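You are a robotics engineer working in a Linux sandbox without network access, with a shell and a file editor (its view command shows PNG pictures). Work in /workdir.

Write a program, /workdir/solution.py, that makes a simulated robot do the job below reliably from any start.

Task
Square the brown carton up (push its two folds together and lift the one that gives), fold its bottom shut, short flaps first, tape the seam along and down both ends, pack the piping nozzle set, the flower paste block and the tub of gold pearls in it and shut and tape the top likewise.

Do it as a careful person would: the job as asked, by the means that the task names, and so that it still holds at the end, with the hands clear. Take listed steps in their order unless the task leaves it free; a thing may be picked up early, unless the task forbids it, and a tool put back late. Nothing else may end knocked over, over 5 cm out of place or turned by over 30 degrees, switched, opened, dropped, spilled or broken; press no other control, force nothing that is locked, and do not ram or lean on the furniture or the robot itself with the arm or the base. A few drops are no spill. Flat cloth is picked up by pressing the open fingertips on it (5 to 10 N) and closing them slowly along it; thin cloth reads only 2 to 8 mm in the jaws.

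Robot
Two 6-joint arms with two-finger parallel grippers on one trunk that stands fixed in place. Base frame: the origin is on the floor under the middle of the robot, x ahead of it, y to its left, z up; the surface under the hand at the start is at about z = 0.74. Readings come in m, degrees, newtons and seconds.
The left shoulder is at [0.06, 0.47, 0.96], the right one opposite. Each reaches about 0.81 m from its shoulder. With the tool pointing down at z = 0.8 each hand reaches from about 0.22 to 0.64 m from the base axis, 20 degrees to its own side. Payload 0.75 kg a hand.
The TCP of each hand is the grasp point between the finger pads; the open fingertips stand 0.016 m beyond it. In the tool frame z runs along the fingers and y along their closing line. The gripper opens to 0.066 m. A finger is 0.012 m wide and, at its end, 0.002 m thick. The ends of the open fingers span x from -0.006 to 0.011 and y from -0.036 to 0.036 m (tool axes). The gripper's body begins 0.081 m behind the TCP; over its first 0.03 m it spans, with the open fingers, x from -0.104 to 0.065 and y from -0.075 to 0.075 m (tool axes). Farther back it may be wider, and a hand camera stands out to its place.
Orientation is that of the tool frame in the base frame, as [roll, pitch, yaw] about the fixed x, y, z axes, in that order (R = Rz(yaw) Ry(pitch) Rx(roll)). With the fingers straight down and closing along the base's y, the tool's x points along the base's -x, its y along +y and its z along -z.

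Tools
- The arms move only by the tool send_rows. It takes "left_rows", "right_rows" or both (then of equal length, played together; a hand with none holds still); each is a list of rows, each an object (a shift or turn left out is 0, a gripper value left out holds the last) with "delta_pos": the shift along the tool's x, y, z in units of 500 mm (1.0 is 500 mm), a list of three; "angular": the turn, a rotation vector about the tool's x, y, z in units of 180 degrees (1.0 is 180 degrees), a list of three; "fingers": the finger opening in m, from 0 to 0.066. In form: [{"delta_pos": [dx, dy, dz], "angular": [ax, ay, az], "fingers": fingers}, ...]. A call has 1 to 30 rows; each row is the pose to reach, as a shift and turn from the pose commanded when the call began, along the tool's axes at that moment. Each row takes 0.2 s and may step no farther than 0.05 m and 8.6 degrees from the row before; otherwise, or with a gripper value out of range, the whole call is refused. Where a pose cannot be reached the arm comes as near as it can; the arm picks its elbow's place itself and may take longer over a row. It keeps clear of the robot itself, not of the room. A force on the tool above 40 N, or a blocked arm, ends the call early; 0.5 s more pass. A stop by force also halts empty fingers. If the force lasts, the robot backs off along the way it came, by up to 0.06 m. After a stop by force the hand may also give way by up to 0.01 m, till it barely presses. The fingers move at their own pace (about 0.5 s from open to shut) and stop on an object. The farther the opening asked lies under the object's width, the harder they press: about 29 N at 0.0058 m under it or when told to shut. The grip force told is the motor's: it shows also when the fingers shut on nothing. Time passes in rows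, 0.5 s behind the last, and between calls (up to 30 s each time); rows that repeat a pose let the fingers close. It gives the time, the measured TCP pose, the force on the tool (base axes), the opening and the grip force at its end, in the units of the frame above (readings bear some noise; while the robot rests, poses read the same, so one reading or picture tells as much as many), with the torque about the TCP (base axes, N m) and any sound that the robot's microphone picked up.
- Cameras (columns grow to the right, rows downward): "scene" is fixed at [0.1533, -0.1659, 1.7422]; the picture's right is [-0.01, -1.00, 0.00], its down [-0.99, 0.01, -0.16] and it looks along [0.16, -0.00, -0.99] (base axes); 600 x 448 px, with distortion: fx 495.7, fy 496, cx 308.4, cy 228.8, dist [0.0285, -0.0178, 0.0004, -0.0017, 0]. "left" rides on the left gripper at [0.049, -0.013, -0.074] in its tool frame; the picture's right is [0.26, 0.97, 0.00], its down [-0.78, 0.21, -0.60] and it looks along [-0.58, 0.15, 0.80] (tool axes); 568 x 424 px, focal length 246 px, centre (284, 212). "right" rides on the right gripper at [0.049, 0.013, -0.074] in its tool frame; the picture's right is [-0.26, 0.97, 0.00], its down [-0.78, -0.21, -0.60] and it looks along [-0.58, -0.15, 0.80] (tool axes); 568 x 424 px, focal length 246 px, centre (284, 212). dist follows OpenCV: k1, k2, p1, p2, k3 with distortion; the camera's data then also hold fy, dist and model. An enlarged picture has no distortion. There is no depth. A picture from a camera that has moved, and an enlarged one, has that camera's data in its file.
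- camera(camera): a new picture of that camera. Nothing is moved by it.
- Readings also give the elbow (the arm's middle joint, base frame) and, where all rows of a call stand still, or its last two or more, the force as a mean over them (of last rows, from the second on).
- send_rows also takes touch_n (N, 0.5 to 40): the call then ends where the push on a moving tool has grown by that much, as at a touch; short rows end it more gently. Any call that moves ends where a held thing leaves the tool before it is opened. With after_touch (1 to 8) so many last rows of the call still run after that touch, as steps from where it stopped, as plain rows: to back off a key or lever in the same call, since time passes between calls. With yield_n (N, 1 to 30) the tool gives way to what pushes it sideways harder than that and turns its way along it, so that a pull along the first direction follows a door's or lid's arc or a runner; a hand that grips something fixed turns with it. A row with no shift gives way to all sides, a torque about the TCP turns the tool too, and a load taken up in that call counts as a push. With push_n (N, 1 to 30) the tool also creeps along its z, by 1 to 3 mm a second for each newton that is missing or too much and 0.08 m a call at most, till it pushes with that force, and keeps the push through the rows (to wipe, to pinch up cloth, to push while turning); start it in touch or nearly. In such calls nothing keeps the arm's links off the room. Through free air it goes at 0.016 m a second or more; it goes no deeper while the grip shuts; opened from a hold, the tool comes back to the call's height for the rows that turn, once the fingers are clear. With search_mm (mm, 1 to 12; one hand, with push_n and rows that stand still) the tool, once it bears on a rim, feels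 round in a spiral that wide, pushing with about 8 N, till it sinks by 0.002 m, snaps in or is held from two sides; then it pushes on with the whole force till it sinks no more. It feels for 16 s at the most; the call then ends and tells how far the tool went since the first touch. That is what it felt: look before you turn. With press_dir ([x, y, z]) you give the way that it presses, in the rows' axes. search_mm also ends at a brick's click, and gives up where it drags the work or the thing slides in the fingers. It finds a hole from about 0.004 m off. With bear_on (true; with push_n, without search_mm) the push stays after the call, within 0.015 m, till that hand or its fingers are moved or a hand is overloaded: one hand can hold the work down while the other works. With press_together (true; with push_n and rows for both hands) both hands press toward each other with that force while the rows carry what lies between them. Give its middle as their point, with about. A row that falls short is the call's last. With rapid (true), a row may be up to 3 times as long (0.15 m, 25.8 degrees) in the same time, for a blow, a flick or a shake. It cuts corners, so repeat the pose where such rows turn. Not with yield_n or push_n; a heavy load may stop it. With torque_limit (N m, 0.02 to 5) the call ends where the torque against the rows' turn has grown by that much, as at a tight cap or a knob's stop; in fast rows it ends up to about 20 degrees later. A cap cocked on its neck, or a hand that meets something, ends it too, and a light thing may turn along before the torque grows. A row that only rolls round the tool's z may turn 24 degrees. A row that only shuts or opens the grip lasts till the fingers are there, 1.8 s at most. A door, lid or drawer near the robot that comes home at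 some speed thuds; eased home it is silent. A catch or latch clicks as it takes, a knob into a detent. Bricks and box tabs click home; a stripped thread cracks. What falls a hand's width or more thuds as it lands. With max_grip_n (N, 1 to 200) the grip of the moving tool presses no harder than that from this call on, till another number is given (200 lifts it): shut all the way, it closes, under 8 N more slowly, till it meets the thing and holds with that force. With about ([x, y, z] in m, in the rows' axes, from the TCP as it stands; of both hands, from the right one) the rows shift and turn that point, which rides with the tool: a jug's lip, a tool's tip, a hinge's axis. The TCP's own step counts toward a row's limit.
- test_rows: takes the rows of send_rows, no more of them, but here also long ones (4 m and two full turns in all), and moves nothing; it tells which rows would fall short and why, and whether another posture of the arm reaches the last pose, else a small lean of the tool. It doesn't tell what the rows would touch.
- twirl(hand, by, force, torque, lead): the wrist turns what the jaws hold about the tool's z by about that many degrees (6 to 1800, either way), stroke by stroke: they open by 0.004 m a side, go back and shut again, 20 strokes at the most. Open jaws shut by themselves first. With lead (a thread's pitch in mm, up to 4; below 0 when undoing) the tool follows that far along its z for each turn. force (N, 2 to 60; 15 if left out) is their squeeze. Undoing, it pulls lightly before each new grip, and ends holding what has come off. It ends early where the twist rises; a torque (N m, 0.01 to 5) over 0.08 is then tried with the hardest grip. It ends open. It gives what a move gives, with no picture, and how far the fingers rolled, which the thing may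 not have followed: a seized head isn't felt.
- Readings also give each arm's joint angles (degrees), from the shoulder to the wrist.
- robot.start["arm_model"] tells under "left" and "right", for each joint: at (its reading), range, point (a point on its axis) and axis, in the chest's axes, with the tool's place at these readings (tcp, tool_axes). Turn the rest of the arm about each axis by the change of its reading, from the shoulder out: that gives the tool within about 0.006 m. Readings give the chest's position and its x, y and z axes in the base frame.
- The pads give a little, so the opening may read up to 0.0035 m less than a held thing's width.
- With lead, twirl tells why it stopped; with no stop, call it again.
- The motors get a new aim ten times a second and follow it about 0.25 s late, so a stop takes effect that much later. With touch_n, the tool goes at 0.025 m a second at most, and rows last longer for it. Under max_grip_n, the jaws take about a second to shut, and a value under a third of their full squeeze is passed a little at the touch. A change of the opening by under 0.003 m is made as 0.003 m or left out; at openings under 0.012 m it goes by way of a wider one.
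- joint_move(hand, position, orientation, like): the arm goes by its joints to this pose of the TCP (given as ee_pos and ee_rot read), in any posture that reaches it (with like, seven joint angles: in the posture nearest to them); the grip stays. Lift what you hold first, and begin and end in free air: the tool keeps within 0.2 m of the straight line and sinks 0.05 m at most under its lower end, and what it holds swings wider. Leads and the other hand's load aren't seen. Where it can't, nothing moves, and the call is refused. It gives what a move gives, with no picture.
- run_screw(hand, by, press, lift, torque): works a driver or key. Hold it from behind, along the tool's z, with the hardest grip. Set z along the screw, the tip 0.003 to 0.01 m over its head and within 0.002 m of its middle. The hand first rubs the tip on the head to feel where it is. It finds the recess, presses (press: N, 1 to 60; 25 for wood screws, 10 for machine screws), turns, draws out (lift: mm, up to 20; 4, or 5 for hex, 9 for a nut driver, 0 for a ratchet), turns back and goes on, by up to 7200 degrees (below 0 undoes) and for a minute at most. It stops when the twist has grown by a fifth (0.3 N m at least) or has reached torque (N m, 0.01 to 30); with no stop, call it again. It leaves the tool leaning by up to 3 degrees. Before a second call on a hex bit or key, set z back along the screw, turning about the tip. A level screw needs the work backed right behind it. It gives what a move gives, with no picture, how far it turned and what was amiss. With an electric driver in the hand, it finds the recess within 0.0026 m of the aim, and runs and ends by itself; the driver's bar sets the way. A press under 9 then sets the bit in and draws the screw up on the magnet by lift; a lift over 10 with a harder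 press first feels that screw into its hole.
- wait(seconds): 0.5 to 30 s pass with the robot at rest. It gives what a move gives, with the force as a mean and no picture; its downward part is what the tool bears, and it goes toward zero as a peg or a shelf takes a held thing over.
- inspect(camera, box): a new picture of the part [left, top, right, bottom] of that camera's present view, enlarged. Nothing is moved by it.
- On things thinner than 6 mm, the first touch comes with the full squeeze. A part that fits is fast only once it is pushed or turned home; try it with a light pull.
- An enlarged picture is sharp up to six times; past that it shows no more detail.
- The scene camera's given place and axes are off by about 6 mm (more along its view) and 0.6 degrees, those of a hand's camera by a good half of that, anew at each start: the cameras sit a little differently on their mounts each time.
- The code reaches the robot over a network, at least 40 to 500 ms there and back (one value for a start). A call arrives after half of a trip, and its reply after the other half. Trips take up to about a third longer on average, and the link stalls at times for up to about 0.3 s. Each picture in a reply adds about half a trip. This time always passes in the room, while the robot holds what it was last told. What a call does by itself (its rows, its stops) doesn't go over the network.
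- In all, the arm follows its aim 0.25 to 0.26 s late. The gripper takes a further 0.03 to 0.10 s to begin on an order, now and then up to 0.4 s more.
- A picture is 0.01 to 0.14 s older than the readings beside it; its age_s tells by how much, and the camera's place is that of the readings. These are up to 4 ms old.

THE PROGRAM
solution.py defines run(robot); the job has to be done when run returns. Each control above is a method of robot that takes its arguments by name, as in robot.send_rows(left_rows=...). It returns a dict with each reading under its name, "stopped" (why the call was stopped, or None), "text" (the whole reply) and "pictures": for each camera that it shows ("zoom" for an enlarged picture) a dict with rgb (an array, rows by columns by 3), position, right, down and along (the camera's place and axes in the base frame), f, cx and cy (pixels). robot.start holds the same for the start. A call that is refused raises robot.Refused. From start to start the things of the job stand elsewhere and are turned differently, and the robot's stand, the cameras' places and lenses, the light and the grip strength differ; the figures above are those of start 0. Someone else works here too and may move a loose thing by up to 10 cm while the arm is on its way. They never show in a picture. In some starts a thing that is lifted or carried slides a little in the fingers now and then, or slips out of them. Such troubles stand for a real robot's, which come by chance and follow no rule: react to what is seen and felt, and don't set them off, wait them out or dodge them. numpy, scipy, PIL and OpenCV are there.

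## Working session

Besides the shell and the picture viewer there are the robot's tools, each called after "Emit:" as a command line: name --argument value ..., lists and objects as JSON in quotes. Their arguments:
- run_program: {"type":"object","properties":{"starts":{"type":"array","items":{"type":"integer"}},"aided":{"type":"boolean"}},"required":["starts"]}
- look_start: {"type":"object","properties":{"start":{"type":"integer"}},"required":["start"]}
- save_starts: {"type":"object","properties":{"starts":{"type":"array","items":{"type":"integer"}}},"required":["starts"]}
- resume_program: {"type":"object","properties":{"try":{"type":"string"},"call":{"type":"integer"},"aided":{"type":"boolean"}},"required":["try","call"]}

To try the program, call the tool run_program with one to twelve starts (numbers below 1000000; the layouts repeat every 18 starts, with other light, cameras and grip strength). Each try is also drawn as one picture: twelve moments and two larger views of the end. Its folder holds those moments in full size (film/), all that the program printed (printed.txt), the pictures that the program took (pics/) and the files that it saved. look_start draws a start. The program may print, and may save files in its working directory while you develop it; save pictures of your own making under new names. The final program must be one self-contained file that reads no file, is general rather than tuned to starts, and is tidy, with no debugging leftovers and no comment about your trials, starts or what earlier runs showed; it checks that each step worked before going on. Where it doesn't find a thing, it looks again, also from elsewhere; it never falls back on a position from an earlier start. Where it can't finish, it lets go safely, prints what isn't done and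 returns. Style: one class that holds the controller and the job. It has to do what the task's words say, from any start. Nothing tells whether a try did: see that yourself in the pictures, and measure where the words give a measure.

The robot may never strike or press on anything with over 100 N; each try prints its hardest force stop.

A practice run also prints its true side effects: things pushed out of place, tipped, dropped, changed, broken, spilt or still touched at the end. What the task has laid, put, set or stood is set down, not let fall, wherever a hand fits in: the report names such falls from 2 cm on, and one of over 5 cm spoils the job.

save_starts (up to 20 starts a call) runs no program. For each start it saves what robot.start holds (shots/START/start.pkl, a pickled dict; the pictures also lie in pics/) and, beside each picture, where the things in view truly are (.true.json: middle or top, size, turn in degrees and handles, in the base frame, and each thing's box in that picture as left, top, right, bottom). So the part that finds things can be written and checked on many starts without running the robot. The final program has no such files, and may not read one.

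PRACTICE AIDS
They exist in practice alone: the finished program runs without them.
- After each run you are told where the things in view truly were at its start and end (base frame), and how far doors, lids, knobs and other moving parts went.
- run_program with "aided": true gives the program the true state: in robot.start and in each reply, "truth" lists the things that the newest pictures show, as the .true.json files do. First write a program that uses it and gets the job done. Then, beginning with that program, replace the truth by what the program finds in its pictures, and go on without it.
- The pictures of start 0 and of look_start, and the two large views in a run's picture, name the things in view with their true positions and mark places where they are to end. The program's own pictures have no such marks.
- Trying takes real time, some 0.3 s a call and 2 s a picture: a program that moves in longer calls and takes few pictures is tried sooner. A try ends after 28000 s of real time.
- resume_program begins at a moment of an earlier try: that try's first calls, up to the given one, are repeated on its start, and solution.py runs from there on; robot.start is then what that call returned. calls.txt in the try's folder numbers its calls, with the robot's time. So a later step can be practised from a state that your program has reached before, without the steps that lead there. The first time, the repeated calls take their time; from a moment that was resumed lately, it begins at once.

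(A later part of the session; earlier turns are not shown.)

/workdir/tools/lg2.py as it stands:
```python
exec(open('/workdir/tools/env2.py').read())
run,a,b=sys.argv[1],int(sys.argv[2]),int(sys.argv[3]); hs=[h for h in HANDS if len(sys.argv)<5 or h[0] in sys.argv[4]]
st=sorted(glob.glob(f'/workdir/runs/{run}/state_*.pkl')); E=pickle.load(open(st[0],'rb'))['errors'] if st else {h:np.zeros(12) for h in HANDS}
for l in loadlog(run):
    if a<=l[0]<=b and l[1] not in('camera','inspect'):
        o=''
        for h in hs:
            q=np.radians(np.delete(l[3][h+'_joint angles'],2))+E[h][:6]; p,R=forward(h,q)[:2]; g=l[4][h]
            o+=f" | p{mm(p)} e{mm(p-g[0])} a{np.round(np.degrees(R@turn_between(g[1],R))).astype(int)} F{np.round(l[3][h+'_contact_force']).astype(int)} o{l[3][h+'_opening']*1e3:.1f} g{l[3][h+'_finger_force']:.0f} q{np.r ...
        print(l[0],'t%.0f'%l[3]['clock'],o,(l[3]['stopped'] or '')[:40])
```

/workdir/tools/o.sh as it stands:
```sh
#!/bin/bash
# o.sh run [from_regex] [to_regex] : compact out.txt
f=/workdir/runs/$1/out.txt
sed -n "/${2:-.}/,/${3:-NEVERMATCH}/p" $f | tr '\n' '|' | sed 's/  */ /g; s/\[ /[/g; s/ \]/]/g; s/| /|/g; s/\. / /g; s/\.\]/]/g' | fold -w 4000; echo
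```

```bash
cd /workdir && tools/o.sh 058_start7 'MARK 2 ' 'MARK 2shut' | cut -c1-2200; tools/o.sh 058_start7 'MARK 2shut' 'T24' | cut -c1-700;  python3 tools/lg2.py 058_start7 250 268 r | cut -c1-140; python3 tools/lg2.py 058_start7 196 203 | cut -c1-230
```

```text
MARK 2 127 t241|129 box [366 -58] g49 err [0 3 0] 1.0 sh85/86 [-2 0 -6 0] s0.51 BB-7|131 conf [0 0 0] 1.01 0.98|139 box [368 -51] g53 err [-2 2 0] 0.6 sh85/85 [-2 21 -7 0] s0.81 BB-7 LB21|141 conf [0 0 0] 0.80 0.68|145 box [366 -50] g53 err [-3 3 0] 0.4 sh84/85 [-2 23 -7 0] s0.58 BB-7 LB21|23/r59/d0/l2 36/r60/d0/l3 49/r59/d-2/l7 61/r57/d-5/l11 76/r56/d-5/l12 91/r54/d-3/l12 108/r54/d2/l10 120/r51/d4/l9 129/r51/d7/l10 134/r50/d12/l12 142/r49/d13/l13 147/r44/d12/l11 149/r43/d5/l15 153/r46/d3/l15 164 box [361 -47] g53 err [-1 3 -1] 0.7 sh92/92 [-3 93 -7 0] s0.70 BB-7 LB86|166 conf [0 0 0] 0.64 0.67|172 box [361 -47] g53 err [-2 3 -1] 0.8 sh92/92 [-3 93 -6 0] s0.67 BB-7 LB86|-4/r59/d0/l4 6/r59/d0/l10 10/r58/d0/l22 20/r59/d0/l28 39/r63/d0/l23 55/r64/d-1/l18 72/r64/d-1/l12 90/r64/d-1/l3 106/r59/d-1/l7 119/r52/d1/l11 129/r49/d2/l14 142/r45/d2/l16 151/r45/d2/l18 156/r45/d2/l17 191 box [367 -44] g53 err [1 5 -3] -0.6 sh93/92 [-8 96 -4 95] s0.61 BB-8 LB86 RB95|-13/r58/d0/l4 0/r60/d-5/l3 6/r58/d-11/l5 14/r57/d-13/l7 24/r56/d-14/l9 36/r57/d-12/l12 56/r70/d2/l5 72/r71/d9/l3 72/r71/d5/l21 STOP 202 row 2 (right hand): the force on the tool passed its limit |shut: stopped in row 2 (right hand): the force on the tool passed its limit at 44 N (the readings are from after the stop)|tie l tie r 210 box [373 -37] g60 err [-4 2 0] 0.7 sh87/88 [-8 96 -8 95] s0.59 BB-7 FB37 LB88 RB95|212 conf [0 0 0] 0.55 0.56|216 box [372 -38] g61 err [-3 2 -1] 0.8 sh87/88 [-8 95 -8 95] s0.51 BB-7 FB37 LB88 RB95|-9/r61/d0/l2 7/r59/d0/l0 24/r60/d0/l1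 40/r59/d0/l2 52/r58/d-3/l2 67/r58/d-4/l2 82/r60/d-4/l3 90/r61/d-2/l5 -10/r45/d0/l2 -3/r47/d-0/l8 3/r47/d-0/l15 11/r46/d-1/l21 18/r46/d-0/l29 25/r46/d-1/l36 36/r46/d-1/l40 54/r58/d1/l31 72/r62/d1/l16 89/r60/d1/l5 90/r59/d1/l15 240 box [375 -36] g64 err [-2 2 0] 0.7 sh87/87 [90 90 90 90] s0.93 BB90 FB90 LB90 RB95|MARK 2shut 241 t430|
MARK 2shut 241 t430|243 box [376 -35] g64 err [-3 1 -1] 1.3 sh87/88 [90 90 90 90] s0.94 BB90 BT4 FB90 LB90 RB95|246 hover tape [1 2 1] 1.3|250 seek tape [4 4 1] 2.2|257 held [-0 18 0] [-3 1 -64] 2.2|258 held [-1 -1 0] [-1 3 7] 2.0|!rip, snap 262 felt 15 |263 T30/3/0 -122,4>-118,-14,2o21.8 |264 T30/4.5/0 -122,4>-116,-15,1o22.0 |265 T30/5.5/0 -122,4>-115,-18,-10o22.7 TRUE [-119 -19 -9] th26 dw [3 0 2] box [-1 0 1] -1 -122,18>-113,-26,12o22.7 -122,26>-111,-28,18o22.7 -122,34>-113,-29,19o22.9 -122,42>-112,-30,29o22.9 -122,50>-111,-33,36o22.9 |272 T30/3.5/0 -122,58>-111,-35,50o22.9 -122,66>-111,-36,51o22.9 -122,74>-103,-36,63o22.7 -122,82>-58,-31,78o21.8 277 felt 1 |278 T27/1.5/5 -69,76>-64,-7,65
251 t450  | p[ 466 -576  864] e[ 0  2 -2] a[0 0 0] F[0 0 2] o65.8 g0 q[-25  11 125  55  26  95] 
252 t452  | p[ 464 -575  764] e[-2  3 -2] a[0 0 0] F[-4  1  4] o49.8 g0 q[-25  28 126  95  21  51] 
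253 t454  | p[ 465 -576  764] e[-2  2 -2] a[0 0 0] F[-4  0  5] o21.8 g33 q[-25  28 126  96  21  49] 
254 t455  | p[ 467 -577  790] e[ 0  1 -1] a[0 0 0] F[  6  -3 -10] o21.8 g33 q[-25  23 126  85  21  61] 
255 t458  | p[ 429 -579 1006] e[ 2 -1  0] a[0 0 0] F[ 2  0 -9] o21.8 g33 q[-28 -10 119  31  48 121] 
256 t464  | p[ 599 -136 1106] e[-2  3 -1] a[0 0 0] F[-14  -4  -9] o21.8 g33 q[ 18  42  34  51  75 -35] 
259 t467  | p[ 589 -156 1014] e[-27  -9  -7] a[ 0 -1  0] F[-6 -2 -4] o21.8 g33 q[ 17  55  22  45  91 -30] 
260 t468  | p[ 591 -153 1017] e[-23  -9  -4] a[ 0 -1  0] F[-11  -3  -6] o21.8 g32 q[ 18  56  19  45  92 -28] 
261 t469  | p[ 591 -153 1010] e[-19 -10 -11] a[0 0 0] F[10  2 -3] o21.8 g33 q[ 18  56  21  45  91 -29] 
262 t470  | p[ 591 -151 1018] e[-16 -10  -3] a[ 0 -1 -1] F[ 9  2 -3] o21.8 g33 q[ 18  56  19  45  92 -28] 
263 t471  | p[ 588 -150 1020] e[-12 -12  -1] a[ 0  0 -1] F[ 1 -2 -8] o21.8 g33 q[ 18  56  19  45  92 -27] 
264 t472  | p[ 586 -149 1021] e[-14 -10   0] a[0 0 0] F[ 2 -3 -7] o22.0 g33 q[ 18  56  19  45  92 -27] 
265 t473  | p[ 582 -147 1012] e[-18  -9  -9] a[0 1 0] F[19  0 -4] o22.7 g33 q[ 18  55  22  46  92 -28] 
267 t474  | p[ 579 -157 1030] e[-21 -18  -4] a[ 0 -1  1] F[17 -1 -6] o22.7 g33 q[ 17  55  19  48  95 -26] 
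268 t475  | p[ 576 -158 1037] e[-24 -20  -6] a[ 0 -1  1] F[22  1 -4] o22.7 g33 q[ 17  54  21  48  95 -26] 
196 t376  | p[384  56 972] e[18 13 -1] a[1 0 3] F[ 0  7 -1] o2.5 g32 q[53 18 86 -3 50 22] | p[ 338 -134  978] e[ 0 -5 -4] a[-1  1  0] F[ -7 -10  -1] o64.9 g0 q[44  7 99 16 61 74] 
197 t376  | p[385  56 969] e[24 17 -4] a[1 0 3] F[ 2 10 -1] o2.5 g32 q[53 18 86 -4 50 23] | p[ 346 -128  976] e[ 3 -8 -4] a[-1  1 -1] F[ -8 -11  -1] o64.9 g0 q[44  9 97 15 61 75] 
198 t377  | p[384  55 970] e[29 21 -3] a[1 0 4] F[-2 14 -2] o2.5 g33 q[53 18 86 -4 51 24] | p[ 352 -120  971] e[  6 -10  -4] a[-1  1 -1] F[ -6 -11   0] o64.7 g0 q[44 11 95 15 60 76] 
199 t378  | p[373  46 969] e[22 16 -3] a[1 0 4] F[ 0  8 -2] o2.7 g33 q[55 19 86 -5 51 25] | p[ 351 -105  965] e[ 2 -4 -1] a[ 0  0 -1] F[-6 -9  1] o65.3 g0 q[46 13 94 15 59 76] 
200 t379  | p[367  41 970] e[15 10 -3] a[1 0 3] F[ 1  5 -1] o2.6 g33 q[56 19 86 -5 51 25] | p[ 352 -101  948] e[-1  1  2] a[0 0 1] F[-1 -1  6] o65.7 g0 q[46 15 95 17 56 73] 
201 t380  | p[370  44 970] e[15 10 -3] a[1 0 3] F[3 2 0] o2.5 g33 q[55 19 86 -4 51 25] | p[355 -99 946] e[-1  8 20] a[ 2 -1  0] F[ 0  0 27] o65.4 g0 q[46 14 97 18 53 72] 
202 t381  | p[375  49 969] e[18 13 -4] a[1 0 4] F[ 0  1 -1] o2.3 g33 q[55 18 86 -4 51 25] | p[357 -95 947] e[ 0 18 39] a[ 5 -2 -1] F[-2 -2  3] o65.4 g0 q[45 14 98 20 50 71] stopped in row 2 (right hand): the force
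203 t383  | p[375  48 970] e[ 0 -1  1] a[ 0  0 -1] F[ 0  0 -4] o65.8 g0 q[55 18 86 -4 51 24] | p[358 -95 948] e[0 0 1] a[0 0 0] F[-2 -2  1] o65.8 g0 q[45 14 98 20 50 71] /workdir/tools/lg2.py:3: DeprecationWarning: Pickle, copy, and deepcopy support will be removed from itertools in Python 3.14.
  st=sorted(glob.glob(f'/workdir/runs/{run}/state_*.pkl')); E=pickle.load(open(st[0],'rb'))['errors'] if st else {h:np.zeros(12) for h in HANDS}
/workdir/tools/lg2.py:3: DeprecationWarning: Pickle, copy, and deepcopy support will be removed from itertools in Python 3.14.
  st=sorted(glob.glob(f'/workdir/runs/{run}/state_*.pkl')); E=pickle.load(open(st[0],'rb'))['errors'] if st else {h:np.zeros(12) for h in HANDS}
```

```bash
cd /workdir && ls src && wc -l src/*.py
```

```text
a_geom.py
b_things.py
b_vision.py
b_w_calib.py
b_x_match.py
c_ctrl.py
d_survey.py
e_items.py
f_square.py
g_flaps.py
h_tape.py
i_turn.py
j_job.py
z_run.py
  200 src/a_geom.py
  104 src/b_things.py
  236 src/b_vision.py
   72 src/b_w_calib.py
  187 src/b_x_match.py
  265 src/c_ctrl.py
   95 src/d_survey.py
   96 src/e_items.py
  139 src/f_square.py
  129 src/g_flaps.py
  208 src/h_tape.py
   71 src/i_turn.py
   63 src/j_job.py
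    4 src/z_run.py
 1869 total
```

```bash
cd /workdir && cat src/c_ctrl.py
```

```text
class Setback(Exception):
    """A step did not come out as it should."""


class CartonJob:
    def __init__(self, robot):
        self.robot = robot
        self.now = robot.start
        self.errors = {"scene": np.zeros(6), "left": np.zeros(12), "right": np.zeros(12)}
        self.scene = view_of(robot.start["pictures"]["scene"]) if "scene" in robot.start.get("pictures", {}) else None
        self.sent = {h: self.read_pose(h) for h in HANDS}   # the pose last commanded
        self.want = {h: Goal(*self.pose(h)) for h in HANDS}  # the state last aimed at
        self.model = {h: self.joints(h) for h in HANDS}     # its joint angles
        self.drag = {h: np.zeros(6) for h in HANDS}         # which way each joint last moved
        self.trim = {h: np.zeros(6) for h in HANDS}
        self.load = {h: (0.0, ZERO) for h in HANDS}         # weight carried and its centre (tool axes)
        self.heard = ""
        self.way_down = None                                # stations by which what is carried can be set down again
        self.places = {}                                    # where the things lie: x, y, bearing
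        self.home = None                                    # where the tape gun belongs
        self.tube = None                                    # the carton while it lies: x, y, bearing, shear
        self.box = None                                     # the carton, once it stands
        self.slack = set()                                  # hands whose push a stop has undone
        self.astray = set(HANDS)                            # hands whose commanded pose is not exactly known
        self.fold_heights = cycle((0.009, 0.0072, 0.0105))  # where a fingertip tries to push the flat carton's fold

    # ------------------------------------------------------------ controller

    def call(self, name, **arguments):
        try:
            reply = getattr(self.robot, name)(**arguments)
        except self.robot.Refused as refusal:
            return {"stopped": f"refused: {refusal}"}
        if "left_ee_pos" in reply:
            self.now = reply
            self.heard += str(reply.get("heard") or "")
        return reply

    def read_pose(self, hand):
        return vec(*self.now[hand + "_ee_pos"]), Rotation.from_euler("xyz", self.now[hand + "_ee_rot"], degrees=True).as_matrix()

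    def read_joints(self, hand):
        return np.radians(np.delete(self.now[hand + "_joint angles"], 2))

    def joints(self, hand):
        return self.read_joints(hand) + self.errors[hand][:6]

    def pose(self, hand):
        return forward(hand, self.joints(hand))[:2]

    def tip(self, hand):
        """Where the point of the hand is that its goal refers to."""
        p, R = self.pose(hand)
        return p + R @ self.want[hand].at

    def opening(self, hand):
        return self.now[hand + "_opening"]

    def command(self, hand, goal, q, drag):
        """The pose to ask for so that the soft arm comes to rest at the goal and exerts its force."""
        weight, centre = self.load[hand]
        wrench = np.r_[goal.force + weight * Z, np.cross(goal.R @ goal.at, goal.force) + np.cross(goal.R @ centre, weight * Z)]
        load, own = jacobian(hand, q).T @ wrench, own_weight(hand, q)
        torque = load + SAG * own + (FRICTION + LOAD_FRICTION * np.abs(load + own)) * drag
        return forward(hand, q + torque / STIFFNESS + self.trim[hand] - self.errors[hand][:6])[:2]

    def plan(self, paths, step, turn, by_joints):
        """Cuts the hands' paths into rows of equal number: (leg, {hand: (goal, joints)})."""
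        here = {h: (self.want[h], self.model[h]) for h in paths}
        rows = []
        for leg in range(max(map(len, paths.values()))):
            ends = {h: path[min(leg, len(path) - 1)] for h, path in paths.items()}
            ways, count = {}, 1
            for h, end in ends.items():
                start, q = here[h]
                ways[h] = (start, q, turn_between(start.R, end.R), inverse(h, end.p, end.R))
                count = max(count, np.linalg.norm(end.p - start.p) / step, np.degrees(np.linalg.norm(ways[h][2])) / turn,
                            np.linalg.norm(end.force - start.force) / 2.5,
                            np.degrees(np.abs(ways[h][3] - q).max()) / turn if by_joints else 0)
            count = int(np.ceil(count - 1e-6))
            for k in np.arange(1, count + 1) / count:
                for h, end in ends.items():
                    start, q0, rotation, q1 = ways[h]
                    if by_joints:
                        q = q0 + (q1 - q0) * k
                        p, R = forward(h, q)[:2]
                    else:
                        p, R = start.p + (end.p - start.p) * k, start.R @ Rotation.from_rotvec(rotation * k).as_matrix()
                        q = inverse(h, p, R, here[h][1])
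                    here[h] = (end._replace(p=p, R=R, force=start.force + (end.force - start.force) * k), q)
                rows.append((leg, dict(here)))
        return rows

    def play(self, rows, options):
        """Sends planned rows. Returns the leg on which the robot stopped and why, or None."""
        hands, last, queue = list(rows[0][1]), dict(self.sent), []
        for leg, row in rows:
            aims = {}
            for h, (goal, q) in row.items():
                self.drag[h] = np.clip(self.drag[h] + (q - self.model[h]) / 0.004, -1, 1)
                self.want[h], self.model[h] = goal, q
                aims[h] = self.command(h, goal, q, self.drag[h])
            turns = {h: turn_between(last[h][1], aims[h][1]) for h in hands}
            parts = int(max(max(np.linalg.norm(aims[h][0] - last[h][0]) / 0.0495,
                                np.degrees(np.linalg.norm(turns[h])) / 8.5) for h in hands)) + 1
            for k in np.arange(1, parts + 1) / parts:
                queue.append((leg, {h: (last[h][0] + (aims[h][0] - last[h][0]) * k,
                                        last[h][1] @ Rotation.from_rotvec(turns[h] * k).as_matrix(),
                                        row[h][0].fingers) for h in hands}))
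            last.update(aims)
        self.slack -= set(hands)
        for first in range(0, len(queue), 30):
            batch, arguments = queue[first:first + 30], dict(options)
            for h in hands:
                p0, R0 = self.sent[h]
                arguments[h + "_rows"] = [
                    {"delta_pos": (R0.T @ (p - p0) / 0.5).tolist(), "angular": (turn_between(R0, R) / np.pi).tolist(),
                     **({} if fingers is None else {"fingers": float(fingers)})} for p, R, fingers in (r[h] for _, r in batch)]
                self.sent[h] = batch[-1][1][h][:2]
            why = self.call("send_rows", **arguments)["stopped"]
            if why:
                leg = min(batch, key=lambda r: sum(np.linalg.norm(r[1][h][0] - self.read_pose(h)[0]) for h in hands))[0]
                self.take_stop(hands)
                return leg, why
        return None

    def take_stop(self, moving):
        """After a stop the robot holds both hands about where they are."""
        self.astray = set(HANDS)
        for h in HANDS:
            self.sent[h] = self.read_pose(h)
            if h in moving:
                self.want[h], self.model[h] = Goal(*self.pose(h), at=self.want[h].at), self.joints(h)
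            else:
                self.slack.add(h)

    def move(self, left=None, right=None, step=0.03, turn=7.5, rest=0, by_joints=False, firm=False, **options):
        """Leads one or both hands through goals; if firm, also on after a jolt. Returns why it was stopped, or None."""
        paths = {h: [g] if isinstance(g, Goal) else list(g) for h, g in zip(HANDS, (left, right)) if g is not None}
        for h in paths if by_joints else ():
            self.trim[h] = np.zeros(6)
            if h in self.astray:
                self.tie(h, *self.sent[h], self.read_joints(h))
        for _ in range(4):
            paths.update({h: [self.want[h]._replace(fingers=None)] for h in self.slack if h not in paths})
            rows = self.plan(paths, step, turn, by_joints)
            stop = self.play(rows + rows[-1:] * rest, options)
            if stop is None:
                return None
            leg, why = stop
            if not ("left the tool" in why and not any(self.load[h][0] for h in paths) or firm and "limit" in why):
                break
            paths = {h: path[min(leg, len(path) - 1):] for h, path in paths.items()}
        return why

    def go(self, left=None, right=None, **how):
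        """A move that must not be stopped."""
        why = self.move(left, right, **how)
        if why:
            raise Setback(why.split(";")[0])

    def go_through(self, stations, **how):
        """Leads the hands through stations, each a goal by hand."""
        self.go(**{h: [s[h] for s in stations] for h in stations[0]}, **how)

    def grip(self, hand, fingers, **options):
        self.move(**{hand: self.want[hand]._replace(fingers=fingers)}, rest=3, **options)
        return self.opening(hand)

    def expect(self, holds, otherwise):
        if not holds:
            raise Setback(otherwise)

    def check_grip(self, hand, least, most, what):
        self.expect(least < self.opening(hand) < most, f"{what} is not in the jaws")

    def settle(self, *hands, within=0.002):
        """Takes out what is left of the error of hands that stand in free air."""
        off = [h for h in hands if np.linalg.norm(self.pose(h)[0] - self.want[h].p) > within]
        for h in off:
            self.trim[h] = np.clip(self.trim[h] + self.model[h] - self.joints(h), -0.012, 0.012)
            self.model[h] = self.joints(h)
        if off:
            self.move(**{h: self.want[h] for h in off}, rest=1)

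    def feel(self, way, reach, **goals):
        """Leads hands to their goals and on along a way, till each meets something. Returns how far each has got."""
        lags, got = {h: [] for h in goals}, {}
        for ahead in np.arange(0, reach, 0.0035):
            seeking = [h for h in goals if h not in got]
            self.go(**{h: shifted(goals[h], ahead * way) for h in seeking}, step=0.007 if ahead else 0.015)
            for h in seeking:
                gone = (self.tip(h) - goals[h].p - goals[h].R @ goals[h].at) @ way
                lags[h].append(ahead - gone)
                if lags[h][-1] > min(lags[h]) + 0.0042:
                    got[h] = gone
            if len(got) == len(goals):
                return got
        raise Setback("the hand meets nothing where it should")

    def tie(self, hand, p, R, q):
        """Commands a pose outright; the rows that follow then count from a known one."""
        if self.call("joint_move", hand=hand, position=p.tolist(), like=np.insert(np.degrees(q), 2, 0).tolist(),
                     orientation=Rotation.from_matrix(R).as_euler("xyz", degrees=True).tolist())["stopped"]:
            self.take_stop([hand])
        else:
            self.sent[hand] = p, R
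            self.astray.discard(hand)

    def wake(self):
        """Takes both hands out of the view."""
        for h, (p, R, *_) in REST.items():
            self.tie(h, p, R, inverse(h, p, R))
            self.want[h], self.model[h] = Goal(*self.pose(h)), self.joints(h)

    def rest(self, *hands):
        self.go(**{h: REST[h] for h in hands}, by_joints=True)

    def back_off(self, *hands):
        """Sets down what is still carried, opens the hands and takes them up and away."""
        stations, self.way_down = self.way_down, None
        if stations and any(self.load[h][0] == 0 or self.opening(h) > 0.015 for h in stations[0]):
            if any(self.pose(h)[0][2] > stations[1][h].p[2] + 0.02 for h in stations[0]):
                self.move(**{h: shifted(self.want[h], max(0.0, goal.p[2] - self.want[h].p[2]) * Z) for h, goal in stations[0].items()})
                self.move(**stations[0], by_joints=True)
            self.move(**stations[1], step=0.02)
            self.move(**stations[2], step=0.008)
        for h in hands:
            self.load[h] = (0.0, ZERO)
        self.move(**{h: Goal(*self.pose(h), OPEN) for h in hands}, rest=3)
        self.move(**{h: shifted(self.want[h], -0.04 * self.want[h].R[:, 2]) for h in hands}, step=0.02)
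        self.move(**{h: shifted(self.want[h], max(0.0, 1.03 - self.want[h].p[2]) * Z) for h in hands}, step=0.025)
        self.move(**{h: REST[h] for h in hands}, by_joints=True)

    def attempt(self, step, *arguments, tries=3, hands=HANDS):
        """Does a step, and begins it anew if it goes wrong."""
        for left_over in reversed(range(tries)):
            try:
                return step(*arguments)
            except Setback as setback:
                print(f"{step.__name__}: {setback}")
                if not left_over:
                    raise
                self.back_off(*hands)

    def snap(self, camera):
        """A new picture, with the camera where the robot believes it to be."""
        return view_of(self.call("camera", camera=camera)["pictures"][camera])

    def snap_close(self, point, radius):
        """An enlarged picture of the scene round a point."""
        height, width = self.scene.rgb.shape[:2]
        half = np.minimum(self.scene.f[0] * radius / np.linalg.norm(point - self.scene.p) * vec(4 / 3, 1), vec(width, height) / 2 - 1)
        middle = np.clip(project(self.scene, point), half, vec(width, height) - 1 - half)
        box = np.round(np.r_[middle - half, middle + half]).astype(int).tolist()
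        return view_of(self.call("inspect", camera="scene", box=box)["pictures"]["zoom"])

    def look(self, camera="scene", point=None, radius=0.2):
        """A new picture, with the camera where it truly is."""
        view = self.snap(camera) if point is None else self.snap_close(point, radius)
        if camera != "scene":
            return true_view(view, camera, self.read_joints(camera), self.errors[camera])
        view = past_base(true_view(view, camera, None, self.errors[camera]))
        return blanked(view, [solid for h in HANDS for solid in arm_solids(h, self.joints(h))])
```

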